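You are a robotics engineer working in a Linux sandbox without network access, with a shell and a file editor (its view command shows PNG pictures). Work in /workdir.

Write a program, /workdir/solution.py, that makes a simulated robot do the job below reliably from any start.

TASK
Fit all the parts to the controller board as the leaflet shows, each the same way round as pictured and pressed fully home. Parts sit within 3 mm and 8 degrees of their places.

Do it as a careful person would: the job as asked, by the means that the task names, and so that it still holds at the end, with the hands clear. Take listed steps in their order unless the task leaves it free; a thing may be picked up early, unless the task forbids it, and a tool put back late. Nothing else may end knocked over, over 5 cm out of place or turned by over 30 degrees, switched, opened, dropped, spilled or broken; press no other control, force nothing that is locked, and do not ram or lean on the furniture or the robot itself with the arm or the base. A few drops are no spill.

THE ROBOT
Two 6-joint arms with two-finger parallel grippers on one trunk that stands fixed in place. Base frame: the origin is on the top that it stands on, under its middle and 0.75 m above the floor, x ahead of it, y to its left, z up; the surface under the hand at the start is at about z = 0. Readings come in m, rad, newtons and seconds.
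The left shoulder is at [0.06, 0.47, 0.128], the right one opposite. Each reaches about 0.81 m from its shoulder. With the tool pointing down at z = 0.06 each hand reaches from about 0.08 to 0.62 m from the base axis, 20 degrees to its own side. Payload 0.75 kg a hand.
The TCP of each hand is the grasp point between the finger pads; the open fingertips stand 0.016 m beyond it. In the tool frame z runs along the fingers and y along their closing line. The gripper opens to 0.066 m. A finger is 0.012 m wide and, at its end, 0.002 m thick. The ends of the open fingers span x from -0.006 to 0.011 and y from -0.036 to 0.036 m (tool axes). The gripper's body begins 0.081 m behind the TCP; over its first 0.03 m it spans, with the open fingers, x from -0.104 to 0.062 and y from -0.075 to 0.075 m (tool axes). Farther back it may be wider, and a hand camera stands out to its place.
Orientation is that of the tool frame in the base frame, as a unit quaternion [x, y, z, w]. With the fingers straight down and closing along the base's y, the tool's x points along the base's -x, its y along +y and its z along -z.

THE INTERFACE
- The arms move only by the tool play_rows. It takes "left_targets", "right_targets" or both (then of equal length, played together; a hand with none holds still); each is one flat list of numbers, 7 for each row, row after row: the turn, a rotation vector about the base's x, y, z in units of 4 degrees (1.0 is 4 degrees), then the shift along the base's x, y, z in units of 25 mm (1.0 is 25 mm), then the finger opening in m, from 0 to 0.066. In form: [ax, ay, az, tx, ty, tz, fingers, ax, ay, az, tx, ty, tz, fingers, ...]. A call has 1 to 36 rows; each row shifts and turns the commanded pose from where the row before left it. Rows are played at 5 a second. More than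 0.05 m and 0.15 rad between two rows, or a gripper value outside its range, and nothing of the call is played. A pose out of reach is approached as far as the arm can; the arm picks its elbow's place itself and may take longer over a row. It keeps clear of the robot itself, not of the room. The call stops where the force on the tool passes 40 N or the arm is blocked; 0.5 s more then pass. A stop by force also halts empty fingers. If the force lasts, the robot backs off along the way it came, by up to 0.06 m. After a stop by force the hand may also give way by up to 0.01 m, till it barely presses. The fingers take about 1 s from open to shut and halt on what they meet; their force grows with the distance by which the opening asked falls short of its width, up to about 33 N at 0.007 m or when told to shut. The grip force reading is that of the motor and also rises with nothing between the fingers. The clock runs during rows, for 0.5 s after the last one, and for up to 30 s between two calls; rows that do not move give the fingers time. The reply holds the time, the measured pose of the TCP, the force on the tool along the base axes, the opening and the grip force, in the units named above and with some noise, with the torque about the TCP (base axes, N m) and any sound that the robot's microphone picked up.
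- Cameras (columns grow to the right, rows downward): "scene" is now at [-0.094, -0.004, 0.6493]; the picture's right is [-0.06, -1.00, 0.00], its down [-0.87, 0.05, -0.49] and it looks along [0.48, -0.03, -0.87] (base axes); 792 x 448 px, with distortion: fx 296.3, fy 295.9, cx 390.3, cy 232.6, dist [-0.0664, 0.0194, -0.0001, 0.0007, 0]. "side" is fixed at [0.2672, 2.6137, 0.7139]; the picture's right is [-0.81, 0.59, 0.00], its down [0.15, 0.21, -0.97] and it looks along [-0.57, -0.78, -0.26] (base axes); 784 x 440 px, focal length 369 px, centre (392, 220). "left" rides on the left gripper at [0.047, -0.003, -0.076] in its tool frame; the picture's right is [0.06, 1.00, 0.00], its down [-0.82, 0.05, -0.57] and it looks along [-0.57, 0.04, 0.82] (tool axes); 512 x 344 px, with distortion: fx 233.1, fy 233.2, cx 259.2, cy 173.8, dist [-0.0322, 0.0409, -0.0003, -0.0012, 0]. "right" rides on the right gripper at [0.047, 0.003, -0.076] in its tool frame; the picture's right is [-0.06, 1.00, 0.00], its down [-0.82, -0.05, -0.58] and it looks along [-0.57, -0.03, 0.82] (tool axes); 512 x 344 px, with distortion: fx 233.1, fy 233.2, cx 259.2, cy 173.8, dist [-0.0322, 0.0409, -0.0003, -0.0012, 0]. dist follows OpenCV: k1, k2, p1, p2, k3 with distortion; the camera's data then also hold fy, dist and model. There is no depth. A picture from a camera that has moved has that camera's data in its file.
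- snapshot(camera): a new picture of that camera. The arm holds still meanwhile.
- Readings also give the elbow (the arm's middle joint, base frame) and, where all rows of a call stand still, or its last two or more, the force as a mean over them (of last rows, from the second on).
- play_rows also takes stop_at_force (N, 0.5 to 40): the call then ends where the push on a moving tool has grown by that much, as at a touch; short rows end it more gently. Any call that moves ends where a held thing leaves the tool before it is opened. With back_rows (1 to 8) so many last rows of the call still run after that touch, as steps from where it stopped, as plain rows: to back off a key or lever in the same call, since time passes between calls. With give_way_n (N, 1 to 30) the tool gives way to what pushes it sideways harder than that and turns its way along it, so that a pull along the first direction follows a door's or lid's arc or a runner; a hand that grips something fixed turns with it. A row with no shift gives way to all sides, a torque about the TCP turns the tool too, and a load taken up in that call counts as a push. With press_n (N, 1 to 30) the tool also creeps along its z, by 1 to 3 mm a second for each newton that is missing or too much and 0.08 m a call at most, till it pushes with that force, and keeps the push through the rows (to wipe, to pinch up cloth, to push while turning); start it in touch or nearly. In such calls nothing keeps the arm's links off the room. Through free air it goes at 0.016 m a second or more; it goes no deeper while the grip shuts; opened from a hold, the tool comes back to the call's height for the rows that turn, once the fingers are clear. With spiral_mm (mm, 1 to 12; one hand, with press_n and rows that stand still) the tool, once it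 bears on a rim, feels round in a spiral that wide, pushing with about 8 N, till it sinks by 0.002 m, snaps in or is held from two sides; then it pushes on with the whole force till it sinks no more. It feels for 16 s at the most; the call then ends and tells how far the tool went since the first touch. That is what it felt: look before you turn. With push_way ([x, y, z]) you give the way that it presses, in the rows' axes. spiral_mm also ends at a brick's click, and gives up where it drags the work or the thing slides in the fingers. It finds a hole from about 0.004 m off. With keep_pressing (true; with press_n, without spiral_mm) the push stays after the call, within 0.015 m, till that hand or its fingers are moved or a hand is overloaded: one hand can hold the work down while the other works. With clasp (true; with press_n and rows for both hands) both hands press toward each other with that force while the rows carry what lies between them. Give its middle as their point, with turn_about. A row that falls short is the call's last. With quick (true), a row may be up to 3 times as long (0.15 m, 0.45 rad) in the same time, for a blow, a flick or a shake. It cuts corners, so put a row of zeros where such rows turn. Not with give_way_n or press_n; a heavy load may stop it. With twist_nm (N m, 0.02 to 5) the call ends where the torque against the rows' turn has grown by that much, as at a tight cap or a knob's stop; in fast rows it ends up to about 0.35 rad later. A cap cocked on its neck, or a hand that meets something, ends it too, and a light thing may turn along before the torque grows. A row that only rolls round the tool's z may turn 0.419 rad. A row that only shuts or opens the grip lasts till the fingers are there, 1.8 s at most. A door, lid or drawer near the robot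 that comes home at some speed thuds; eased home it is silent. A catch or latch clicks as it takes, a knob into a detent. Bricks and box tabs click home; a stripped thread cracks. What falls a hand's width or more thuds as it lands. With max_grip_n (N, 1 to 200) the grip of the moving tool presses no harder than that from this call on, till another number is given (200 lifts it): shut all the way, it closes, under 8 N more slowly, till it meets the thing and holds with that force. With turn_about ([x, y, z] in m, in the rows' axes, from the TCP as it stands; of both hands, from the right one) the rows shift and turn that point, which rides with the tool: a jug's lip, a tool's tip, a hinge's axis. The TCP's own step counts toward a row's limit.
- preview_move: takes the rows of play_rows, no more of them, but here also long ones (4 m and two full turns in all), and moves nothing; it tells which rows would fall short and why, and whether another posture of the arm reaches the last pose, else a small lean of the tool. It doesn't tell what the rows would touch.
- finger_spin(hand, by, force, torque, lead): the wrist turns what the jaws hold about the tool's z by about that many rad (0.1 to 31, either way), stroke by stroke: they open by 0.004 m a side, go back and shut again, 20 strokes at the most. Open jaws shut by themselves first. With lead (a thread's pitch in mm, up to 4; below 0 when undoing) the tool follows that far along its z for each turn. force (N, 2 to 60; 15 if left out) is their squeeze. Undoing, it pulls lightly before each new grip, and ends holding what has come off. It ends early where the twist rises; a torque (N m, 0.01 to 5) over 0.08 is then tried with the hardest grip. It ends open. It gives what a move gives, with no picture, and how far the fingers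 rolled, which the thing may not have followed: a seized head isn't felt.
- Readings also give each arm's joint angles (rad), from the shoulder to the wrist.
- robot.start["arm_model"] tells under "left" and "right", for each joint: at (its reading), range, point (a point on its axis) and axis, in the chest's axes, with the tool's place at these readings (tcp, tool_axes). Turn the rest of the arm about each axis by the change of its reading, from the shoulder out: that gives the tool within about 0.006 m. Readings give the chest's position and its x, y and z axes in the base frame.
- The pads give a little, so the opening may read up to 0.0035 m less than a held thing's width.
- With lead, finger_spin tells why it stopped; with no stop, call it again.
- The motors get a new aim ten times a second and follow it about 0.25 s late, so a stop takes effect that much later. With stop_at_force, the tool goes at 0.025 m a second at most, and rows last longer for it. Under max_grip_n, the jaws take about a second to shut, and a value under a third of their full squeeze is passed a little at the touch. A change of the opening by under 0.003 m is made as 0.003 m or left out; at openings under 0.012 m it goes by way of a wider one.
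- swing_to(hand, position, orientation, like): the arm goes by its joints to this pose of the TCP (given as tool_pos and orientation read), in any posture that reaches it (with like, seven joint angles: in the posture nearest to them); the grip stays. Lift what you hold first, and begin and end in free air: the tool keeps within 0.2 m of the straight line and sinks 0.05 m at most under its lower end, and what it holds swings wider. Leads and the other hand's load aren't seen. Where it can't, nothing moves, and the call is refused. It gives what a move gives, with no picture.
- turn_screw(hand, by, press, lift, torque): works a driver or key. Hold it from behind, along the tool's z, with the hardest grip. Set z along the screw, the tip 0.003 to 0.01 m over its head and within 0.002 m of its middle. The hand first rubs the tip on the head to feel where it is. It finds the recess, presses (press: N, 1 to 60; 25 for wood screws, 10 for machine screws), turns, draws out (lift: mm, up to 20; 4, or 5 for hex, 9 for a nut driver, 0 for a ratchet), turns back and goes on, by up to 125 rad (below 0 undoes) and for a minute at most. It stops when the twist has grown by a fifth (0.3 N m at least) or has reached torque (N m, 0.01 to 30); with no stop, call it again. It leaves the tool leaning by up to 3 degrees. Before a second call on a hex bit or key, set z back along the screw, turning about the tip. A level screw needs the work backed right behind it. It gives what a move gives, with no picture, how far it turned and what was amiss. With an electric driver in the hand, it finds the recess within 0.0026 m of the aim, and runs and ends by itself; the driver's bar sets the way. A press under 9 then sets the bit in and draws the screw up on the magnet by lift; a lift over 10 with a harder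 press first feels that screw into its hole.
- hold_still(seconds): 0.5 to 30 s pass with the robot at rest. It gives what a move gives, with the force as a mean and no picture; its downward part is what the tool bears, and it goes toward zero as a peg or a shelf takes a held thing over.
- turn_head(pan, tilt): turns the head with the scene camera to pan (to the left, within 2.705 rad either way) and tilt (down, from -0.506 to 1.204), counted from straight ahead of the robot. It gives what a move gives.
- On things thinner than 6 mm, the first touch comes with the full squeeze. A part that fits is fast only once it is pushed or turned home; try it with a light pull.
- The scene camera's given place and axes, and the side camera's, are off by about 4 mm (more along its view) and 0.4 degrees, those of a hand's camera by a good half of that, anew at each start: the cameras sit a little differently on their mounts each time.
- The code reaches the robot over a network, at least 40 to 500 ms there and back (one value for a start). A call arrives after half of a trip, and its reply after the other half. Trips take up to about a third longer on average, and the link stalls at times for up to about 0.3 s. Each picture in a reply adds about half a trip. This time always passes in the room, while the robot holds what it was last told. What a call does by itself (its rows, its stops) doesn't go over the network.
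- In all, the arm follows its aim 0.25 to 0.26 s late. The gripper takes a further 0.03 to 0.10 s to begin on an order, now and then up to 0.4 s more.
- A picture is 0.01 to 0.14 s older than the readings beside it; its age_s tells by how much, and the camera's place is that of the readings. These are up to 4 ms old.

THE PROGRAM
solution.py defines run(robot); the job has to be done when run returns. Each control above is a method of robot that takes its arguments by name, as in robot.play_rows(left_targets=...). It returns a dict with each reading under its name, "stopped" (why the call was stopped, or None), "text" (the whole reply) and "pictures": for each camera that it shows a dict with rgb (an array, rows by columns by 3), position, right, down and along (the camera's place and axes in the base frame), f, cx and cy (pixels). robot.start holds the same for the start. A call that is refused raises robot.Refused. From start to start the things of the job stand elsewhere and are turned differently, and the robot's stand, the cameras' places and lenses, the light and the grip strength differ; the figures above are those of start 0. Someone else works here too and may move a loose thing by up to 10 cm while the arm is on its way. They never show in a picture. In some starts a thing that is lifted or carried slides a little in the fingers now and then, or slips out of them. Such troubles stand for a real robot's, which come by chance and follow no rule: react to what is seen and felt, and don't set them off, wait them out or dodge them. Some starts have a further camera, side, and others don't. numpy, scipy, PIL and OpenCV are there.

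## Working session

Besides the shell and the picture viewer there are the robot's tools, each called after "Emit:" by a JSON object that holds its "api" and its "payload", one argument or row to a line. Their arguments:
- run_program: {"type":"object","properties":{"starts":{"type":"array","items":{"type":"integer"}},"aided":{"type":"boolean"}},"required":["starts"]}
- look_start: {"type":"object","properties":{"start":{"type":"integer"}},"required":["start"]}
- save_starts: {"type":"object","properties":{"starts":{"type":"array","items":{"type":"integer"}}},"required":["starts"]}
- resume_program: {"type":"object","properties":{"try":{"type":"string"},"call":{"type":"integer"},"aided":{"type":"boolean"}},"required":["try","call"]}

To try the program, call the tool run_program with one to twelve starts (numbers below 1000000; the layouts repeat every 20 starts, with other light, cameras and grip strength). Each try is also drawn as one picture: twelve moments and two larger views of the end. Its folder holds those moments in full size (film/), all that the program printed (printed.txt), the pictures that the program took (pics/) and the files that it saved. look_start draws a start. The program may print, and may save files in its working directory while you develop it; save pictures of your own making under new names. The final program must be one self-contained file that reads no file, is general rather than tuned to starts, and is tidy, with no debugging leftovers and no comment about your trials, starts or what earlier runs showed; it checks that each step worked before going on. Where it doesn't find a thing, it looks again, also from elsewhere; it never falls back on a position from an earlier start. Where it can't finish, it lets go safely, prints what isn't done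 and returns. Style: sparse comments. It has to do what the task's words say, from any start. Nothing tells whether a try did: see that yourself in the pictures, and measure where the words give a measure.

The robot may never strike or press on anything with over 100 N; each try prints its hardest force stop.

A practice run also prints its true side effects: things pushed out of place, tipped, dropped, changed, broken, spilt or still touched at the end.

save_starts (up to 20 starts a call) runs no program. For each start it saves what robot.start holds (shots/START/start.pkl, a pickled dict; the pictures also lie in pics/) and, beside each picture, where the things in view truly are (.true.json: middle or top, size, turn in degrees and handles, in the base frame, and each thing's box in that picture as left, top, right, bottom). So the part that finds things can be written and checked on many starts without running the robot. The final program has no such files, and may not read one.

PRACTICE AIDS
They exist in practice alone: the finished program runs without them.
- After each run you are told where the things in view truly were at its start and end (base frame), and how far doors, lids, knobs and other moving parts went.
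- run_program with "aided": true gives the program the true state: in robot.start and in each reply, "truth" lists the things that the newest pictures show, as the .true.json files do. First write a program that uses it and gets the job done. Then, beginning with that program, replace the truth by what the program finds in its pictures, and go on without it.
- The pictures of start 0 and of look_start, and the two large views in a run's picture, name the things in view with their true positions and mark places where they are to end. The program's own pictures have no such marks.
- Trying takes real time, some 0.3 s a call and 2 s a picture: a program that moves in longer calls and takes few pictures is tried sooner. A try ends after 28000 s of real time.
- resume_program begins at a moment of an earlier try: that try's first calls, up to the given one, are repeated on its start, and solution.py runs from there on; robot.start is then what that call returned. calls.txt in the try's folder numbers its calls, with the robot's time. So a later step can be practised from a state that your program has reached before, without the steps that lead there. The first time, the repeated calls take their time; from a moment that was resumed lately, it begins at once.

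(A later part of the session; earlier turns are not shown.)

```bash
cd /workdir && cat src/a_geom.py src/c_model.py src/f_arm.py
```

```text
import cv2
import numpy as np
from scipy.spatial.transform import Rotation

DEG = np.pi / 180
EX, EY, EZ = np.eye(3)


# ---------------------------------------------------------------- poses (4 x 4, millimetres)

def pose(R=None, t=None):
    T = np.eye(4)
    if R is not None:
        T[:3, :3] = R
    if t is not None:
        T[:3, 3] = t
    return T


def turn(w):
    return cv2.Rodrigues(np.asarray(w, float))[0]


def rot(axis, degrees):
    return pose(turn(axis * degrees * DEG))


def shift(x=0.0, y=0.0, z=0.0):
    return pose(t=(x, y, z))


def inv(T):
    return pose(T[:3, :3].T, -T[:3, :3].T @ T[:3, 3])


def apply(T, P):
    return np.asarray(P, float) @ T[:3, :3].T + T[:3, 3]


def rotvec(R):
    return Rotation.from_matrix(R[:3, :3]).as_rotvec()


def gap(A, B):
    """Turn (fixed axes) and shift that lead from pose B to pose A."""
    return np.r_[rotvec(A[:3, :3] @ B[:3, :3].T), A[:3, 3] - B[:3, 3]]


def nudge(T, d):
    return pose(turn(d[:3]) @ T[:3, :3], T[:3, 3] + d[3:])


def lifted(T, dz):
    return shift(z=dz) @ T


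def unit(v):
    return v / (np.linalg.norm(v, axis=-1, keepdims=True) + 1e-12)


def norm(v):
    return float(np.linalg.norm(v))


def wrap(degrees):
    return (degrees + 180) % 360 - 180


def heading(v):
    return np.arctan2(v[1], v[0]) / DEG


# ---------------------------------------------------------------- the kit
# Everything is reckoned in the board's frame: x to the right, y away from the robot, z up
# from the table. A part's own frame has its origin where it meets the top of its socket.

MAT, RIM, PCB = 6.0, 15.8, 22.4
SOCKETS = dict(  # colour, length, width, height, openings (y, length, width)
    processor=("black", 44.0, 20.6, 8.4, [(-7.62, 38.0, 1.2), (7.62, 38.0, 1.2)]),
    driver=("black", 23.0, 18.0, 8.4, [(-6.35, 19.0, 1.2), (6.35, 19.0, 1.2)]),
    relay=("black", 21.6, 18.0, 10.0, [(-4, 12.6, 1.3), (4, 12.6, 1.3)]),
    fuse=("black", 22.0, 7.5, 9.0, [(0, 15.0, 1.3)]),
    terminal=("green", 23.6, 10.0, 10.0, [(0, 20.0, 6.3)]),
    power=("grey", 13.6, 10.0, 10.0, [(0, 9.9, 6.3)]))
PLACES = [  # in the leaflet's order
    ("processor", -55, 0), ("driver", -62, 43.1), ("driver", -20, 43.1), ("driver", 22, 43.1),
    ("relay", 66, 43.1), ("relay", 66, 0), ("red fuse", -5, 0), ("blue fuse", 30, 0),
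    ("terminal", -66, -42.1), ("terminal", -28, -42.1), ("terminal", 10, -42.1),
    ("power", 42, -42.1), ("knob", 72.1, -42.1)]
HOLDERS = [
    ("processor", -171, 63.5), ("driver", -171, 9.2), ("driver", -171, -45.1),
    ("fuse", -240.7, 63.5), ("fuse", -240.7, 9.2), ("driver", -233.4, -45.1),
    ("relay", 171, 63.5), ("terminal", 171, 9.2), ("terminal", 171, -45.1),
    ("relay", 233.4, 63.5), ("terminal", 233.4, 9.2), ("power", 233.4, -45.1)]


def kit_solids():
    solids = [box("table", 0, 0, 3000, 3000, -9, 0), box("mat", 0, 0.9, 580, 210, 0, MAT)]
    for name, x, y in HOLDERS:
        _, sx, sy, _, openings = SOCKETS[name]
        if name in ("terminal", "power"):
            _, a, b = openings[0]
            solids += [box("black", x + s * (a / 2 + 1.9), y, 3.8, b, MAT, RIM) for s in (-1, 1)]
            solids += [box("black", x, y + s * (b / 2 + 1.9), a + 7.6, 3.8, MAT, RIM) for s in (-1, 1)]
        else:
            solids.append(box("black", x, y, sx + 4, sy + 4, MAT, RIM))
            solids += [mark("hole", x, y + dy, a + 0.5, b + 0.5, RIM) for dy, a, b in openings]
    return solids + [rod("metal", 275 * a, 0.9 + 90 * b, 9, MAT, MAT + 0.5) for a in (-1, 1) for b in (-1, 1)]


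def board_solids():
    solids = [box("metal", 0, 0.9, 199, 139, MAT, 13.3), box("pcb", 0, 0.9, 180.2, 122.1, PCB - 1.6, PCB),
              box("metal", 72.1, -42.1, 12, 12, PCB, PCB + 6), rod("metal", 72.1, -42.1, 5.7, PCB + 6, 38.8)]
    for name, x, y in PLACES[:-1]:
        colour, sx, sy, height, openings = SOCKETS[name.split()[-1]]
        inside = dict(black="hole", green="pit", grey="shadow")[colour]
        solids.append(box(colour, x, y, sx, sy, PCB, PCB + height))
        if name not in ("processor", "driver"):
            solids += [mark(inside, x, y + dy, a, b, PCB + height) for dy, a, b in openings]
        for s in (-1, 1):
            solids += [mark("silk", x + s * (sx / 2 + 1), y, 0.6, sy + 2, PCB),
                       mark("silk", x, y + s * (sy / 2 + 1), sx + 2, 0.6, PCB)]
    for x in (-41, 1, 44):
        solids += [rod("black", x, 20.1, 6.3, PCB, PCB + 7), rod("metal", x, 20.1, 5.3, PCB + 7, PCB + 7.1)]
    return solids + [rod("metal", 85.2 * a, 0.9 + 56.1 * b, 5, PCB, PCB + 1.9) for a in (-1, 1) for b in (-1, 1)]


KIT, BOARD = Shape(kit_solids(), 4), Shape(board_solids(), 4)


# ---------------------------------------------------------------- the parts

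def headers(count, y):
    pins = (np.arange(count) - (count - 1) / 2) * 2.54
    return ([box("black", 0, s * y, count * 2.54 - 0.2, 2.4, 0, 2.4) for s in (-1, 1)]
            + [box("gold", x, s * y, 0.7, 0.7, -6, 0) for s in (-1, 1) for x in pins])


def fuse(colour):
    return ([box(colour, 0, 0, 18.6, 3.9, 0, 10.5), box(colour, 0, 0, 19, 4.75, 10.5, 12.4)]
            + [box("metal", x, 0, 5.2, 0.7, -6.5, 0) for x in (-4.6, 4.6)])


def plug(colour, poles):
    xs = (np.arange(poles) - (poles - 1) / 2) * 5.08
    return ([box(colour, 0, 0, poles * 5.08 + 0.8, 13.5, 0, 13.95), box(colour, 0, 0, poles * 5.08 - 1.2, 5.2, -7.45, 0)]
            + [mark("hole", x, 0, 3, 4.6, 13.95) for x in xs]
            + [box("metal", x, -6.85, 2.8, 0.2, 8.2, 11) for x in xs])


SOLIDS = {
    "processor": [box("navy", 0, 0, 44, 18.4, 2.4, 4), box("metal", 5.6, 0, 19.9, 15.8, 4, 9.35),
                  box("metal", -18, 0, 6.3, 8, 4, 7.4), box("silk", -9.5, 0, 4, 5.9, 4, 6.3)] + headers(15, 7.62),
    "driver": [box("red", 0, 0, 20.2, 15, 2.4, 4), box("red", 2.4, 0, 14, 12.8, 4, 17),
               box("metal", -7.4, 0, 4.6, 8.8, 4, 8.4)] + headers(8, 6.35)
    + [box("maroon", 2.4, y, 14.08, 1.5, 7.3, 17.04) for y in (-4.5, -1.5, 1.5, 4.5)],
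    "relay": [box("orange", 0, 0, 19.9, 15.45, 0, 23.9)]
    + [box("metal", x, y, 4.85, 0.8, -8.1, 0) for x in (-3.62, 3.62) for y in (-4, 4)],
    "red fuse": fuse("red"), "blue fuse": fuse("blue"), "terminal": plug("green", 4), "power": plug("grey", 2),
    "knob": [rod("black", 0, 0, 16.8, 0, 15.6), rod("metal", 0, 0, 13.2, 15.6, 16)]}
SHAPES = {name: Shape(solids, 1.5) for name, solids in SOLIDS.items()}
DEPTH = {name: 9.8 if name == "knob" else -shape.low[2] for name, shape in SHAPES.items()}


def seat(place):
    name, x, y = place
    return shift(x, y, 29.0 if name == "knob" else PCB + SOCKETS[name.split()[-1]][3])


# ---------------------------------------------------------------- the arms

class Trouble(Exception):
    """A step didn't work out."""


SHOULDER = dict(left=np.array([60, 470, 128.0]), right=np.array([60, -470, 128.0]))
AXES = np.array([EZ, EY, EY, EZ, EY, EZ])
LINKS = np.array([(0, 0, 0), (59.5, 0, 300), (0, 0, 300), (0, 0, 0), (0, 0, 0), (0, 0, 199.7)])
LOWEST = np.array([-3.05, -1.815, 0.035, -3.05, -1.83, -3.05])
HIGHEST = np.array([3.05, 1.22, 3.107, 3.05, 2.2, 3.05])


def forward(side, q):
    """The tool's pose in the base frame, and its turn and shift for a turn of each joint."""
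    R, p, axes, points = np.eye(3), SHOULDER[side], [], []
    for axis, angle, link in zip(AXES, q, LINKS):
        axes.append(R @ axis)
        points.append(p)
        R = R @ turn(axis * angle)
        p = p + R @ link
    return pose(R, p), np.c_[axes, np.cross(axes, p - np.array(points))].T


def inverse(side, T):
    """Joint angles for a pose in the base frame, with the elbow up and the wrist bent down."""
    w = T[:3, 3] - LINKS[5, 2] * T[:3, 2] - SHOULDER[side]
    upper, fore, kink = norm(LINKS[1]), LINKS[2, 2], np.arctan2(LINKS[1, 0], LINKS[1, 2])
    c = (w @ w - upper ** 2 - fore ** 2) / (2 * upper * fore)
    if abs(c) > 1:
        return None
    bend, waist = np.arccos(c), np.arctan2(w[1], w[0])
    lean = np.arctan2(norm(w[:2]), w[2]) - np.arctan2(fore * np.sin(bend), upper + fore * np.cos(bend)) - kink
    M = (turn(EZ * waist) @ turn(EY * (lean + bend + kink))).T @ T[:3, :3]
    return np.array([waist, lean, bend + kink, np.arctan2(M[1, 2], M[0, 2]),
                     np.arccos(M[2, 2].clip(-1, 1)), np.arctan2(M[2, 1], -M[2, 0])])


# The finger on the tool's +y side, with y counted from half the opening.
TIP = np.array([3.3, 0, 15.8])
WEDGE = np.array([(-1.55, 0.1, 15.8), (8.2, 0.1, 15.8), (8.2, 1.9, 15.8), (-23.6, 6.15, -45), (15.35, 17.7, -20),
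                  (-29.5, 7.8, -62), (22, 32, -52), (-25, 36, -62), (26, 5, -45)])
KNUCKLE = np.array([(x, y, z) for y in (7, 32) for x, z in ((28, -50), (32, -54), (33.5, -59), (33, -70), (-27, -70))])
OUTLINE = [(3, 0, np.linspace(0, 0.95, 16)), (0, 1, np.linspace(0.25, 0.75, 4)), (2, 4, np.linspace(0.06, 1, 10))]


def both_fingers(points, opening):
    return [(points + EY * opening / 2) * (1, s, 1) for s in (-1, 1)]


def hide_fingers(view, mount, opening):
    covered = np.zeros_like(view.clear)
    for points in both_fingers(WEDGE, opening) + both_fingers(KNUCKLE, opening):
        hull = cv2.convexHull(np.rint(view.pixel(apply(inv(mount), points))).astype(np.int32))
        cv2.fillConvexPoly(covered, hull, 1)
    view.clear = view.clear & (1 - cv2.dilate(covered, np.ones((3, 3), np.uint8)))


def measure_mount(shots, nominal):
    """Where the camera sits on the gripper, from the fingers' outline in (view, opening) pairs."""
    P = np.vstack([WEDGE[a] + t[:, None] * (WEDGE[b] - WEDGE[a]) for a, b, t in OUTLINE])
    Q = np.vstack([WEDGE[a] + (t[:, None] - 0.001) * (WEDGE[b] - WEDGE[a]) for a, b, t in OUTLINE])
    mount, prior = nominal, stiffness(0.2, 2.0)
    for reach in (18, 12, 7, 4, 3, 3):
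        H, g = prior.copy(), prior @ gap(nominal, mount)
        steps = np.arange(-reach - 2, reach + 2.1, 0.5)
        for view, opening in shots:
            for s, p, q in zip((-1, 1), both_fingers(P, opening), both_fingers(Q, opening)):
                c = apply(inv(mount), p)
                uv = view.pixel(c)
                outward = s * unit(view.pixel(apply(inv(mount), q)) - uv) @ [[0, 1], [-1, 0]]
                grey = view.sample(uv[:, None] + outward[:, None] * steps[:, None]).mean(2)
                dark = np.minimum.accumulate(grey[:, ::-1], axis=1)[:, ::-1] ** 0.5
                rise = (dark[:, 4:] - dark[:, :-4]) * (grey[:, :-4] < np.median(grey[:, 0]) + 40)
                n, k = np.arange(len(p)), rise[:, 2:-2].argmax(1) + 2
                peak = np.stack([(grey[n, k + j + 4] - grey[n, k + j]).clip(1e-3) for j in range(-2, 3)], 1)
                miss = steps[k + 2] + peak @ np.arange(-1, 1.1, 0.5) / peak.sum(1)
                w = (rise[n, k] > 0.8) * view.shows(uv) / (1 + (miss / (0.4 * reach)) ** 2) / (0.2 * reach) ** 2
                m = outward * view.f / c[:, 2:]
                slope = np.c_[m, -np.sum(m * c[:, :2], 1) / c[:, 2]] @ mount[:3, :3].T
                J = np.c_[np.cross(slope, p - mount[:3, 3]), -slope]
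                H += J.T @ (J * w[:, None])
                g += J.T @ (w * miss)
        mount = nudge(mount, np.linalg.solve(H, g))
    return mount


class Rig:
    """Where the robot stands and how its joints misread, learned from located pictures."""
    SPREAD = np.r_[[2.5 * DEG] * 6, [0.25 * DEG] * 3, [0.7] * 3, [0.7] * 3, [0.3 * DEG] * 2]

    def __init__(self):
        self.first = rot(EZ, 90) @ shift(-330)
        self.spread = np.r_[0.1 * DEG, 0.1 * DEG, 20 * DEG, 150, 150, 1.0, self.SPREAD, self.SPREAD]
        self.x = np.zeros(len(self.spread))
        self.covariance = np.diag(self.spread ** 2)
        self.sightings = []

    @staticmethod
    def slots(side):
        return 6 + len(Rig.SPREAD) * (side == "right") + np.arange(len(Rig.SPREAD))

    @property
    def stand(self):
        """The base frame as seen from the board."""
        return nudge(self.first, self.x[:6])

    def model(self, side, q):
        """The tool's true pose for joint readings q, and how it depends on the unknowns."""
        slots, stand = self.slots(side), self.stand
        x = self.x[slots]
        load = forward(side, q)[1][5, 1:3] / 200 + (2.2, 1.0)
        T, J = forward(side, q + x[:6] + np.r_[0, x[15:] * load, 0, 0, 0])
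        T = stand @ shift(*x[12:15]) @ T @ pose(turn(x[6:9]), x[9:12])
        A, B = np.kron(np.eye(2), stand[:3, :3]), np.kron(np.eye(2), T[:3, :3])
        D = np.zeros((6, len(self.x)))
        D[:, :6] = np.eye(6)
        D[3:, :3] = np.cross(np.eye(3), T[:3, 3] - stand[:3, 3]).T
        D[:, slots] = np.c_[A @ J, B, A[:, 3:], A @ J[:, 1:3] * load]
        return T, D

    def learn(self, side, q, T, information):
        noise = np.linalg.inv(information + stiffness(20, 200)) + np.linalg.inv(stiffness(0.15, 0.6))
        self.sightings.append([side, q, T, np.linalg.inv(noise)])
        self.sightings = self.sightings[:20] + self.sightings[20:][-60:]
        for _ in range(3 if len(self.sightings) < 12 else 1):
            H, g = np.diag(self.spread ** -2.0), -self.x / self.spread ** 2
            for s, angles, seen, W in self.sightings:
                at, D = self.model(s, angles)
                miss = gap(seen, at)
                w = 1 if len(self.sightings) < 12 else 1 / (1 + miss @ W @ miss / 30)
                H += w * D.T @ W @ D
                g += w * D.T @ W @ miss
            self.covariance = np.linalg.inv(H)
            self.x += self.covariance @ g

    def doubt(self, side, q):
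        D = self.model(side, q)[1]
        return D @ self.covariance @ D.T + np.linalg.inv(stiffness(0.2, 0.9))


def hand_pose(point, yaw, lean):
    """The tool with its fingertips' middle at a point.

    At yaw 0 the camera is on the robot's side; a positive lean tips the hand toward the camera.
    """
    return shift(*point) @ rot(EZ, 90 + yaw) @ rot(EY, 180 - lean) @ shift(*-TIP)


def band(side, q):
    """How far each joint's aim has to lead it before it slides."""
    reach = abs(forward(side, q)[1][5, 1]) / 500
    return np.array([1.5 + reach, 1.0 + 13 * reach ** 2, 5, 3.0, 3.2, 2.3]) / 1000


def between(side, a, b, ease=False):
    """Joint angles from a to b, near enough to each other for a row each."""
    J = np.stack([forward(side, a + t * (b - a))[1] @ (b - a) for t in (0, 0.25, 0.5, 0.75, 1)])
    angle, length = np.linalg.norm(J[:, :3], axis=1).max(), np.linalg.norm(J[:, 3:], axis=1).max()
    n = int(max(angle / 0.115, length / 33)) + 1
    ts = list(np.arange(1, n) / n)
    if ease:
        ts += [1 - left / length for left in (17, 9, 4.5, 2, 0.7) if left < 0.7 * length / n]
    return [a + t * (b - a) for t in ts + [1]]


class Hand:
    """One arm with its gripper and camera."""
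    SAG = np.array([0, 0.9, 0.9, 0, 0, 0])
    SPRING = np.array([43, 265, 227, 10.4, 37, 10.4]) * 1000

    def __init__(self, robot, rig, side):
        self.robot, self.rig, self.side = robot, rig, side
        self.opening, self.heard, self.stopped = 66.0, "", None
        self.lag, self.drift, self.seen_at = np.zeros((3, 6))
        self.note(robot.start)
        view = View(robot.start["pictures"][side])
        self.mount = measure_mount([(view, self.width)], inv(forward(side, self.q)[0]) @ view.T)

    def note(self, reply):
        side = self.side
        a, s = reply[side + "_joint angles"], 1 if side == "right" else -1
        q = np.array([s * a[0], a[1], a[3], s * a[4], a[5], s * a[6]])
        read = pose(Rotation.from_quat(reply[side + "_orientation"]).as_matrix(),
                    1000 * np.array(reply[side + "_tool_pos"]))
        T, J = forward(side, q)
        A = J.T * np.array([1000, 1000, 1000, 10, 10, 10]) ** 2
        self.q = q + np.linalg.solve(A @ J + np.eye(6) * 1600 ** 2, A @ gap(read, T))
        self.width, self.squeeze = 1000 * reply[side + "_opening"], reply[side + "_grasp_force"]
        self.force = self.rig.stand[:3, :3] @ reply[side + "_force"]

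    def pose_at(self, q):
        near = np.exp(-np.sum((q - self.seen_at) ** 2) / 0.5 ** 2)
        return nudge(self.rig.model(self.side, q)[0], near * self.drift)

    @property
    def tool(self):
        return self.pose_at(self.q)

    def rough_angles(self, T):
        q = inverse(self.side, inv(self.rig.stand) @ T)
        return None if q is None else q - self.rig.x[self.rig.slots(self.side)[:6]]

    def angles(self, T):
        """The joint readings at which the tool truly has the pose T, or None."""
        q = self.rough_angles(T)
        for _ in range(3):
            if q is not None:
                q = inverse(self.side, forward(self.side, q)[0] @ inv(self.pose_at(q)) @ T)
        return q

    def slopes(self, point):
        """Turn and shift of a point that rides with the tool, for a turn of each joint."""
        J = np.kron(np.eye(2), self.rig.stand[:3, :3]) @ forward(self.side, self.q)[1]
        J[3:] += np.cross(J[:3].T, point - self.tool[:3, 3]).T
        return J

    def send(self, steps):
        """Play turns and shifts in the base frame. The robot rounds each shift to 0.1 mm."""
        steps = np.array(steps, float)
        steps[:, 3:] = np.diff(np.cumsum(steps[:, 3:], 0).round(1), axis=0, prepend=0)
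        rows = np.c_[steps / np.repeat([4 * DEG, 25], 3), np.full(len(steps), self.opening / 1000)]
        for first in range(0, len(rows), 36):
            try:
                reply = self.robot.play_rows(**{self.side + "_targets": rows[first:first + 36].ravel().tolist()})
            except self.robot.Refused as refusal:
                raise Trouble(f"the move was refused: {refusal}")
            self.note(reply)
            self.heard += "".join(line for line in reply["text"].splitlines() if line.startswith("heard"))
            self.stopped = reply["stopped"]
            if self.stopped:
                break

    def play(self, aims, opening=None):
        """Lead the arm's aim through joint angles, one to a row."""
        self.opening = self.opening if opening is None else opening
        sag = self.SAG * band(self.side, self.q)
        poses = [forward(self.side, q - sag)[0] for q in [self.q + self.lag] + list(aims)]
        self.send([gap(B, A) for A, B in zip(poses, poses[1:])])

    def go(self, *goals, ease=True, opening=None):
        """Move through joint angles, with each joint's aim ahead of it by its friction."""
        start, q, lag, aims, travel = self.q, self.q, self.lag, [], np.zeros(6)
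        for goal in goals:
            width = band(self.side, goal)
            ahead = np.where(np.abs(goal - q) > 0.0005 + 0.2 * width, np.sign(goal - q) * width, lag.clip(-width, width))
            leg = between(self.side, q, goal, ease and goal is goals[-1])
            aims += [(q + leg[0] + lag + ahead) / 2] * bool(np.abs(ahead - lag).max() > 0.004) + [a + ahead for a in leg]
            travel += np.abs(goal - q)
            q, lag = goal, ahead
        self.play(aims + aims[-1:], opening)
        moved, stuck = self.q - start, (aims[-1] - self.q).clip(-width, width)
        self.lag = np.where(travel > 0.025, lag, np.where(np.abs(moved) > 0.002, np.sign(moved) * width, stuck))
        if self.stopped:
            self.lag = np.zeros(6)

    def near(self, T):
        """Joint angles for a pose close by. The shoulder's friction is large, so it isn't reversed for little."""
        q = self.angles(T)
        if q is None:
            raise Trouble("out of reach")
        d = q - self.q
        if d[1] * self.lag[1] <= 0 and abs(d[1]) < 0.009:
            J = self.slopes(apply(self.tool, TIP)) / np.array([0.6 * DEG] * 3 + [0.3, 0.3, 1.2])[:, None]
            free = [0, 2, 3, 4, 5]
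            d[free], d[1] = d[free] + np.linalg.lstsq(J[:, free], J[:, 1] * d[1], rcond=None)[0], 0
        return self.q + d

    def miss(self, T):
        return gap(self.tool @ shift(*TIP), T @ shift(*TIP))

    def reach(self, T, flat=1.0, height=2.0, degrees=1.0, tries=3):
        """Bring the fingertips to a pose close by, within some millimetres sideways and in height."""
        for _ in range(tries):
            self.go(self.near(T))
            miss = self.miss(T)
            if self.stopped or (norm(miss[3:5]) < flat and abs(miss[5]) < height and norm(miss[:3]) < degrees * DEG):
                break

    def grip(self, opening):
        self.play([self.q + self.lag], opening)

    def lean_on(self, point, force):
        """Aim beyond what the tool touches, by as much as the joints yield to a downward force there."""
        start, goal = self.q + self.lag, self.q - force * self.slopes(point)[5] / self.SPRING
        goal[1] += band(self.side, self.q)[1] * (force > 0)
        self.play([start + t * (goal - start) for t in (0.4, 0.75, 1, 1)])
        self.lag = np.zeros(6) if self.stopped else goal - self.q

    def peck(self, q, beyond):
        """Rise a little, set all joints but the shoulder to q, and let the shoulder alone come down.

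        The other joints come from the same side each time and then stick, so a miss repeats itself.
        """
        width, way = band(self.side, q), np.array([1, 0, 1, 1, -1, 1])
        down = -1 / forward(self.side, q)[1][5, 1]
        back, ahead, rest = q - way * (1.6 * width + 0.002), q + way * width, q + (0, 0, width[2], 0, 0, 0)
        top = min(q[1] - 8 * down, self.q[1] - 3 * down)
        steps = [(self.q, self.q[1] - width[1]), (self.q, top - width[1]), (back, top - width[1]), (back, top - width[1]),
                 ((q + ahead) / 2, top), (ahead, top), (ahead, top), (rest, top + width[1])]
        steps += [(rest, q[1] + width[1] + down * d) for d in (-4, -1, beyond / 3, 0.7 * beyond, beyond, beyond) if d <= beyond]
        aims = [np.r_[others[0], shoulder, others[2:]] for others, shoulder in steps]
        self.play(aims)
        self.lag = np.zeros(6) if self.stopped else aims[-1] - self.q

    def look(self, bodies, fixed):
        """Take a picture and place its camera by the things of known place in it."""
        view = View(self.robot.snapshot(camera=self.side)["pictures"][self.side])
        hide_fingers(view, self.mount, self.width)
        T, doubt = self.rig.model(self.side, self.q)[0], self.rig.doubt(self.side, self.q)
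        spread = np.sqrt(np.diag(doubt))
        pixels = 300 * (norm(spread[:3]) + norm(spread[3:]) / 150)
        view.T = T @ self.mount
        if norm(spread[3:]) > 60:
            T = find_kit(view) @ T
            view.T, doubt = T @ self.mount, np.linalg.inv(stiffness(4, 25))
        fit = locate(view, bodies, fixed, T, np.linalg.inv(doubt), int(min(pixels, 25)))
        view.located = fit.quality > 0.35 and fit.support > 25
        if view.located:
            self.rig.learn(self.side, self.q, fit.T, fit.information)
            self.seen_at, self.drift = self.q, gap(fit.T, self.rig.model(self.side, self.q)[0])
        view.T, view.fit = self.tool @ self.mount, fit
        return view
```

```bash
cd /workdir && cat src/g_room.py src/i_seat.py; cat dev/t35.py
```

```text
# ---------------------------------------------------------------- the room

def block(xs, ys, zs, spacing):
    """Points on the faces of a box."""
    axes = [np.linspace(a, b, int(abs(b - a) / spacing) + 2) for a, b in (xs, ys, zs)]
    P = np.stack(np.meshgrid(*axes), -1).reshape(-1, 3)
    return P[((P == P.min(0)) | (P == P.max(0))).sum(1) > 1]


FINGER = np.array([(x, y, TIP[2] - s) for s in (0, 3, 7, 12, 18, 26, 36, 48, 62, 76)
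                   for x in np.linspace(-1.6 - 0.37 * s, 8.2 + 0.3 * s, 3 + (s > 10) + (s > 30))
                   for y in (0.1 + 0.09 * s, min(1.9 + 0.44 * s, 34))])
PALM = np.vstack([block((-23, 23), (-72, 72), (-113, -74), 16), block((30, 62), (-15, 15), (-105, -74), 16),
                  block((-106, -60), (-24, 24), (-140, -101), 17), block((-122, -121), (-24, 24), (-130, -118), 20),
                  block((-30, 30), (-36, 36), (-235, -130), 40)])
SHEET = Shape([box("silk", 0, 150, 420, 294, -3, 0), box("shadow", 0, 1.5, 420, 3, -3, 0),
               mark("grey", 128, 49.5, 100, 71, 0), mark("pcb", 128, 49.5, 91, 62, 0.04)], 5)
SHEET_LEAN = rot(EX, 63)


class Part:
    def __init__(self, name, T):
        self.name, self.shape, self.T, self.place = name, SHAPES[name], T, None
        self.known, self.handled, self.troubles = True, False, 0

    @property
    def middle(self):
        return apply(self.T, self.shape.centre)


class Room:
    """What is known to stand where."""

    def __init__(self, rig):
        self.rig, self.board, self.parts = rig, np.eye(4), []
        self.leaflet = shift(0, 125) @ SHEET_LEAN

    def bodies(self):
        return [(KIT, np.eye(4)), (BOARD, self.board)] + [(part.shape, part.T) for part in self.parts]

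    def number(self, part):
        return 2 + self.parts.index(part)

    def on_board(self):
        return [1] + [self.number(part) for part in self.parts if part.place]

    def move_board(self, T):
        for part in self.parts:
            if part.place:
                part.T = T @ inv(self.board) @ part.T
        self.board = T

    def floor(self, P):
        """The height of the table, the mat or the board under points."""
        on = np.abs(apply(inv(self.board), P)[..., :2] - (0, 0.9))
        return np.select([(on < (91, 62)).all(-1), (on < (100, 70)).all(-1),
                          (np.abs(P[..., :2] - (0, 0.9)) < (291, 106)).all(-1)], [PCB, 13.3, MAT], 0.0)

    def levels(self, spot):
        """The heights at which a part near a spot may rest."""
        found = set(self.floor(spot + 9 * FACES))
        if any(norm(spot[:2] - holder[1:]) < 22 for holder in HOLDERS):
            found |= {MAT + 4, RIM}
        return found | {PCB + 9} if PCB in found else found


class Obstacles:
    """The room as boxes, to tell how freely a hand stands among them."""

    def __init__(self, room, but=None):
        self.room, stand = room, room.rig.stand
        boxes = [(shift(0, 0, -50), (2000, 2000, 50)), (shift(0, 0.9), (290, 105, MAT))]
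        boxes += [(T @ shift(*mid), half) for shape, T in room.bodies()[:2] for mid, half in zip(shape.mid, shape.half)
                  if half[2] > 0.7 and half[0] < 200]
        boxes += [(part.T @ shift(*part.shape.centre), part.shape.size / 2) for part in room.parts if part is not but]
        boxes += [(room.leaflet @ shift(0, 148, -50), (215, 150, 52)),
                  (shift(600), (205, 250, 90)), (shift(-600), (210, 250, 25)),
                  (stand, (30, 30, 700)), (stand, (60, 60, 40))]
        boxes += [(stand @ shift(*at[:2]), (105, 105, 90)) for at in SHOULDER.values()]
        backs = np.array([inv(T) for T, _ in boxes], np.float32)
        self.R, self.t = backs[:, :3, :3].transpose(1, 0, 2).reshape(-1, 3), backs[:, :3, 3].T.reshape(-1, 1)
        self.half = np.array([half for _, half in boxes], np.float32).T.reshape(-1, 1)

    def distances(self, P):
        out = (np.abs(self.R @ P.T.astype(np.float32) + self.t) - self.half).reshape(3, -1, len(P))
        return np.sqrt((np.maximum(out, 0) ** 2).sum(0))

    def leeway(self, T, opening, side, q, load=None, spare=0):
        """The least gap to the room, as a share of the gap that each bit of the arm ought to keep."""
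        fingers = np.vstack(both_fingers(FINGER, opening))
        P = apply(T, np.vstack([fingers, PALM] + ([] if load is None else [load])))
        wrist = apply(T, -LINKS[5])
        elbow = apply(self.room.rig.stand, SHOULDER[side] + turn(EZ * q[0]) @ turn(EY * q[1]) @ LINKS[1])
        gaps = self.distances(np.vstack([P, wrist + np.arange(0, 1.1, 0.25)[:, None] * (elbow - wrist)]))
        gaps[:2, :len(fingers)] += 3 * (fingers[:, 2] > 5)
        gaps = gaps.min(0)
        wanted = np.r_[2.5 + 0.08 * (TIP[2] - fingers[:, 2]), np.full(len(P) - len(fingers), 12)] + spare
        return min((gaps[:-5] / wanted).min(), (gaps[-5:].min() - 45) / 20)


# ---------------------------------------------------------------- planning

HOLDS = {  # for a grip along the part's x and along its y: its middle and its width
    "processor": (((0, 0, 3.2), 44), ((0, 0, 3.2), 18.4)), "driver": (((0, 0, 4.5), 20.2), ((1, 0, 11), 12.8)),
    "relay": (((0, 0, 12), 19.9), ((0, 0, 12), 15.5)), "red fuse": (((0, 0, 7), 19), ((0, 0, 8), 4)),
    "blue fuse": (((0, 0, 7), 19), ((0, 0, 8), 4)), "terminal": (((0, 0, 8), 21.1), ((0, 0, 8), 13.5)),
    "power": (((0, 0, 8), 11), ((0, 0, 8), 13.5)), "knob": (((0, 0, 9), 17), ((0, 0, 9), 17))}
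SLANTS = [s * a for a in (20, 42, 48, 66, 90, 114, 132, 138, 160) for s in (-1, 1)] + [0, 180]
SLOPES = {("processor", 2): 13.7, ("processor", 3): 13.7, ("driver", 0): 3, ("driver", 1): 30.7,
          ("driver", 2): 4.8, ("driver", 3): 4.8}
UPRIGHT, OVERTURNED = 5, 4
LOW_PARTS = ("processor", "red fuse", "blue fuse")


class Grasp:
    """A way to hold a part: the fingers close along one of its axes and slant about that axis.

    Where room is short they open with less slack or take the part higher up.
    """

    def __init__(self, name, axis, sign, slant, slack=10, rise=0):
        shape = SHAPES[name]
        self.middle, self.width = HOLDS[name][axis] if axis < 2 else (shape.centre, shape.size[2])
        self.axis, self.sign, self.key = axis, sign, (axis, sign, slant, slack, rise)
        y, z = sign * np.eye(3)[axis], -turn(np.eye(3)[axis] * slant * DEG) @ (EZ if axis < 2 else EY)
        self.tool = pose(np.c_[np.cross(y, z), y, z], self.middle + (2 - rise) * z) @ shift(*-TIP)
        self.rights_it = "fuse" in name and axis == 1
        self.opening = self.width + slack + 2.5 * (name == "driver" and axis == 1) + 6 * self.rights_it
        self.least_height = 0.3 if "fuse" in name else 2.0
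        self.straight = axis < 2 and slant == 0 and rise == 0 and not ("fuse" in name and axis == 0)
        self.drawback = 0.07 * (10 - slack) + 0.12 * rise + 0.6 * (axis == 2)

    def at(self, T, room):
        """The tool's pose for a part at T, raised where the fingertips would meet the floor."""
        if self.rights_it and T[2, 2] > 0.8:
            T = T @ rot(EX, -np.arctan2(T[2, 1], T[2, 2]) / DEG)
        tool = T @ self.tool
        tips = apply(tool, np.vstack(both_fingers(FINGER[:6], self.opening)))
        return lifted(tool, max(0, (room.floor(tips) + self.least_height - tips[:, 2]).max()))


def resting(name, face):
    """The pose of a part that lies on one of its faces, with its middle over the origin."""
    axis, angle = [(EY, 90), (EY, -90), (EX, -90), (EX, 90), (EX, 180), (EX, 0)][face]
    R = rot(axis, angle + np.sign(angle) * SLOPES.get((name, face), 0))
    x, y, _ = apply(R, SHAPES[name].centre)
    return shift(-x, -y, -apply(R, SHAPES[name].corners)[..., 2].min()) @ R


def face_down(T):
    return int((FACES @ T[2, :3]).argmin())


def joint_leeway(q):
    return min(((HIGHEST - q) / 0.3).min(), ((q - LOWEST) / 0.3).min(), (q[4] - 0.25) / 0.4,
               (q[2] - 0.42) / 0.3, (2.3 - abs(q[3])) / 0.4)


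def effort(hand, T, opening, obstacles, spare=0):
    """How unwelcome a pose of the tool is."""
    slant = np.arccos(np.clip(-T[2, 2], -1, 1)) / DEG
    q = hand.rough_angles(T) if slant < 58 and abs(T[2, 1]) < 0.6 else None
    joints = -1 if q is None else joint_leeway(q)
    room = -1 if joints < 0.3 else obstacles.leeway(T, opening, hand.side, q, None, spare)
    if room < 0.2:
        return np.inf
    stretch = 0.25 * max(0, 1.6 - q[2]) ** 2 + 0.5 * max(0, q[2] - 2.2) ** 2
    return 0.15 * (slant / 50) ** 2 + 1.5 * max(0, 1 - joints) ** 2 + 3 * max(0, 1 - room) ** 2 + stretch


def free_spots(room, obstacles):
    """Bare bits of table between the robot and the mat."""
    spots = np.array([(room.rig.stand[0, 3] + x, -152, 0) for x in (-170, -75, 0, 75, 170)])
    gaps = obstacles.distances(spots + 8 * EZ)[2:].min(0)
    return spots[gaps >= min(32, gaps.max())]


def stopovers(room, obstacles, name, faces):
    """Poses in which a part may be left to be taken anew."""
    faces = {2, 3} if "fuse" in name else faces
    poses = [shift(*spot) @ rot(EZ, yaw) @ resting(name, face)
             for spot in free_spots(room, obstacles) for yaw in range(0, 360, 30) for face in faces]
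    if "fuse" in name:  # it can't stand by itself, but it can in a terminal's empty holder
        poses += [shift(x, y, RIM) @ rot(EZ, yaw) for kind, x, y in HOLDERS if kind == "terminal"
                  and obstacles.distances(np.array([(x, y, RIM + 9)]))[2:].min() > 9 for yaw in (0, 180)]
    return poses


class Plan:
    """The next grasp of a part and where it is to go: into its place, or to a stopover."""

    def __init__(self, room, hands, part, place, shunned=()):
        name, obstacles = part.name, Obstacles(room, part)

        def efforts(T, ways, only=lambda grasp: True):
            return np.array([effort(hand, grasp.at(T, room), grasp.opening, obstacles) + grasp.drawback
                             if only(grasp) and T[2, :3] @ grasp.tool[:3, 2] < -0.5 else np.inf for hand, grasp in ways])

        def all_ways(axes, *room_savers):
            return [(hand, Grasp(name, axis, sign, slant, *room_savers))
                    for hand in hands for axis in axes for sign in (-1, 1) for slant in SLANTS]

        ways = all_ways((0, 1))
        if efforts(part.T, ways).min() > 0.4 or shunned:
            axes, rises = (0, 1) + (2,) * (name != "processor"), (0,) + (4,) * (name not in LOW_PARTS)
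            more = all_ways(axes[2:]) + [way for slack, rise in [(5, 0)] + [(s, r) for s in (5, 10) for r in rises[1:]]
                                         for way in all_ways(axes, slack, rise)]
            costs = efforts(part.T, more)
            ways += [more[k] for k in np.argsort(costs)[:40] if costs[k] < np.inf]
        first = efforts(part.T, ways) + [1.5 * shunned.count((hand.side, grasp.key)) for hand, grasp in ways]
        goal = room.board @ seat(place)
        left = efforts(goal, ways, lambda grasp: grasp.straight)
        left += [0.3 * (name in ("processor", "driver") and grasp.axis == 1) for _, grasp in ways]
        goals = [None] * len(ways)
        if (first + left).min() > 1.2:
            down = face_down(part.T)
            stops = stopovers(room, obstacles, name, {down, UPRIGHT} | ({2, 3} if down == OVERTURNED else set()))
            table = np.array([efforts(T, ways) for T in stops] + [np.full(len(ways), np.inf)])
            for _ in range(4):
                through = table + 1 + (table + left).min(1, keepdims=True)
                for k in np.flatnonzero(through.min(0) < left - 1e-9):
                    left[k], goals[k] = through[:, k].min(), stops[through[:, k].argmin()]
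        k = (first + left).argmin()
        self.cost, (self.hand, self.grasp), self.stopover = (first + left)[k], ways[k], goals[k]


# ---------------------------------------------------------------- seating a part

class Seating:
    """Feels a held part into its socket and presses it home.

    The arm scatters by about as much as the socket allows, so the part is set down lightly again
    and again, each time where the opening is likeliest to be, till it sinks.
    """
    SPOTS = np.mgrid[-3:3.01:0.1, -3:3.01:0.1].reshape(2, -1).T

    def __init__(self, job, hand, load, place):
        self.job, self.hand, self.load, self.place = job, hand, load, place
        self.depth, self.foot = DEPTH[load.part.name], shift(z=load.part.shape.low[2])
        self.bias, hand.heard = np.zeros(6), ""

    @property
    def mouth(self):
        return lifted(self.job.room.board @ seat(self.place), self.depth)

    def offset(self):
        """Where the part's foot is, counted from the socket's mouth."""
        return gap(self.hand.tool @ self.load.G @ self.foot, self.mouth @ self.foot)[3:]

    def peck(self, aim, beyond, gain):
        hand = self.hand
        q = hand.angles(shift(*aim) @ self.mouth @ inv(self.load.G))
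        if q is None:
            raise Trouble("out of reach")
        hand.peck(q + self.bias, beyond)
        self.load.check()
        at = self.offset()
        if at[2] > -0.5 or gain > 0.5:
            self.bias -= gain * (hand.q - q) * (1, 0, 1, 1, 1, 1)
        log('    peck', np.array(aim, float), '->', at, 'F %.0f' % hand.force[2])  # dev
        return at

    def take_bearings(self):
        """Rest the part on the rim, which tells its height, and measure the rest in a picture."""
        job, hand, load = self.job, self.hand, self.load
        aside = 2.4 * unit(hand.tool[:2, 1])
        aside *= np.sign(aside @ (self.mouth[:3, 3] - apply(job.rig.stand, SHOULDER[hand.side]))[:2])
        self.peck(aside, -4, 1)
        self.peck(aside, 6, 0.6)
        view = job.look(hand, load)
        job.find_board(view)
        was = self.offset()  # dev
        T = lifted(hand.tool @ load.G, -self.offset()[2])
        prior = stiffness(np.array([0.4, 1.5, 0.5]), np.array([1.5, 0.4, 1.5]), hand.tool[:3, :3])
        fit = fit_part(job.room, load.part, [view], T, prior + stiffness(90, np.array([99, 99, 0.1])), (4, 3, 2, 2),
                       pose(t=(T @ self.foot)[:3, 3]))
        load.G = inv(hand.tool) @ fit.T
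        log('    touch', fit.quality, 'was', was, 'now', self.offset(), vs_truth(load.part, fit.T), 'board', (gap(job.room.board, np.eye(4)) * S6)[2:5])  # dev
        show(tag('touch'), view, job.room, load.part, fit.T)  # dev
        if fit.quality < 0.2:
            raise Trouble("has shifted in the fingers")

    def press(self):
        """Push harder and harder as long as the part is in the opening; tells if it went home."""
        hand = self.hand
        for force, least in ((10, 0.7), (14, 1.3), (18, 1.7), (22, 1.7), (26, 1.7), (30, 1.7), (34, 1.7)):
            hand.lean_on((hand.tool @ self.load.G)[:3, 3], force)
            sunk = -self.offset()[2]
            log('      press', force, self.offset(), hand.force.round(0))  # dev
            if "snap" in hand.heard or sunk < least:
                return "snap" in hand.heard
            if hand.stopped or sunk > self.depth + 2:
                break
        raise Trouble("doesn't latch")

    def run(self):
        spots = self.SPOTS
        for spread in (0.45, 0.6, 0.8):
            self.take_bearings()
            far = np.sum(spots ** 2, 1) / spread ** 2
            odds = np.exp(-far / 2) + 0.03 * np.exp(-far / 12)
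            for _ in range(11):
                chance = cv2.GaussianBlur(odds.reshape(61, 61), (0, 0), 6)
                at = self.peck(spots[chance.argmax()], 6, 0.4)
                if "snap" in self.hand.heard or (at[2] < -0.3 and self.press()):
                    return
                odds *= 1 - 0.9 * np.exp(-np.sum(((spots - at[:2]) / (0.55, 0.7)) ** 4, 1))
        raise Trouble("won't go in")


from t34 import *
job,d=restore('030_start12/ck_784'); fake(job); place=d['place']; part=[p for p in job.room.parts if p.name=='power'][0]
pl=Plan(job.room,job.hands,part,place); h=pl.hand; h.q=h.angles(lifted(pl.grasp.at(part.T,job.room),30)); print(h.q); G=inv(pl.grasp.tool); T=lifted(pl.stopover,25)@inv(G); ob=Obstacles(job.room,part)
print(job.rig.stand[:3,3],T)
for z in(0,65,90,120,160):
    a,b=job.raised(h,h.tool,z),job.raised(h,T,z); print(z,a,b)
    if a is not None and b is not None: print(np.array([ob.leeway(h.pose_at(q),15,'left',q,None,8) for q in between('left',a,b)]),apply(h.pose_at((a+b)/2),TIP))
```

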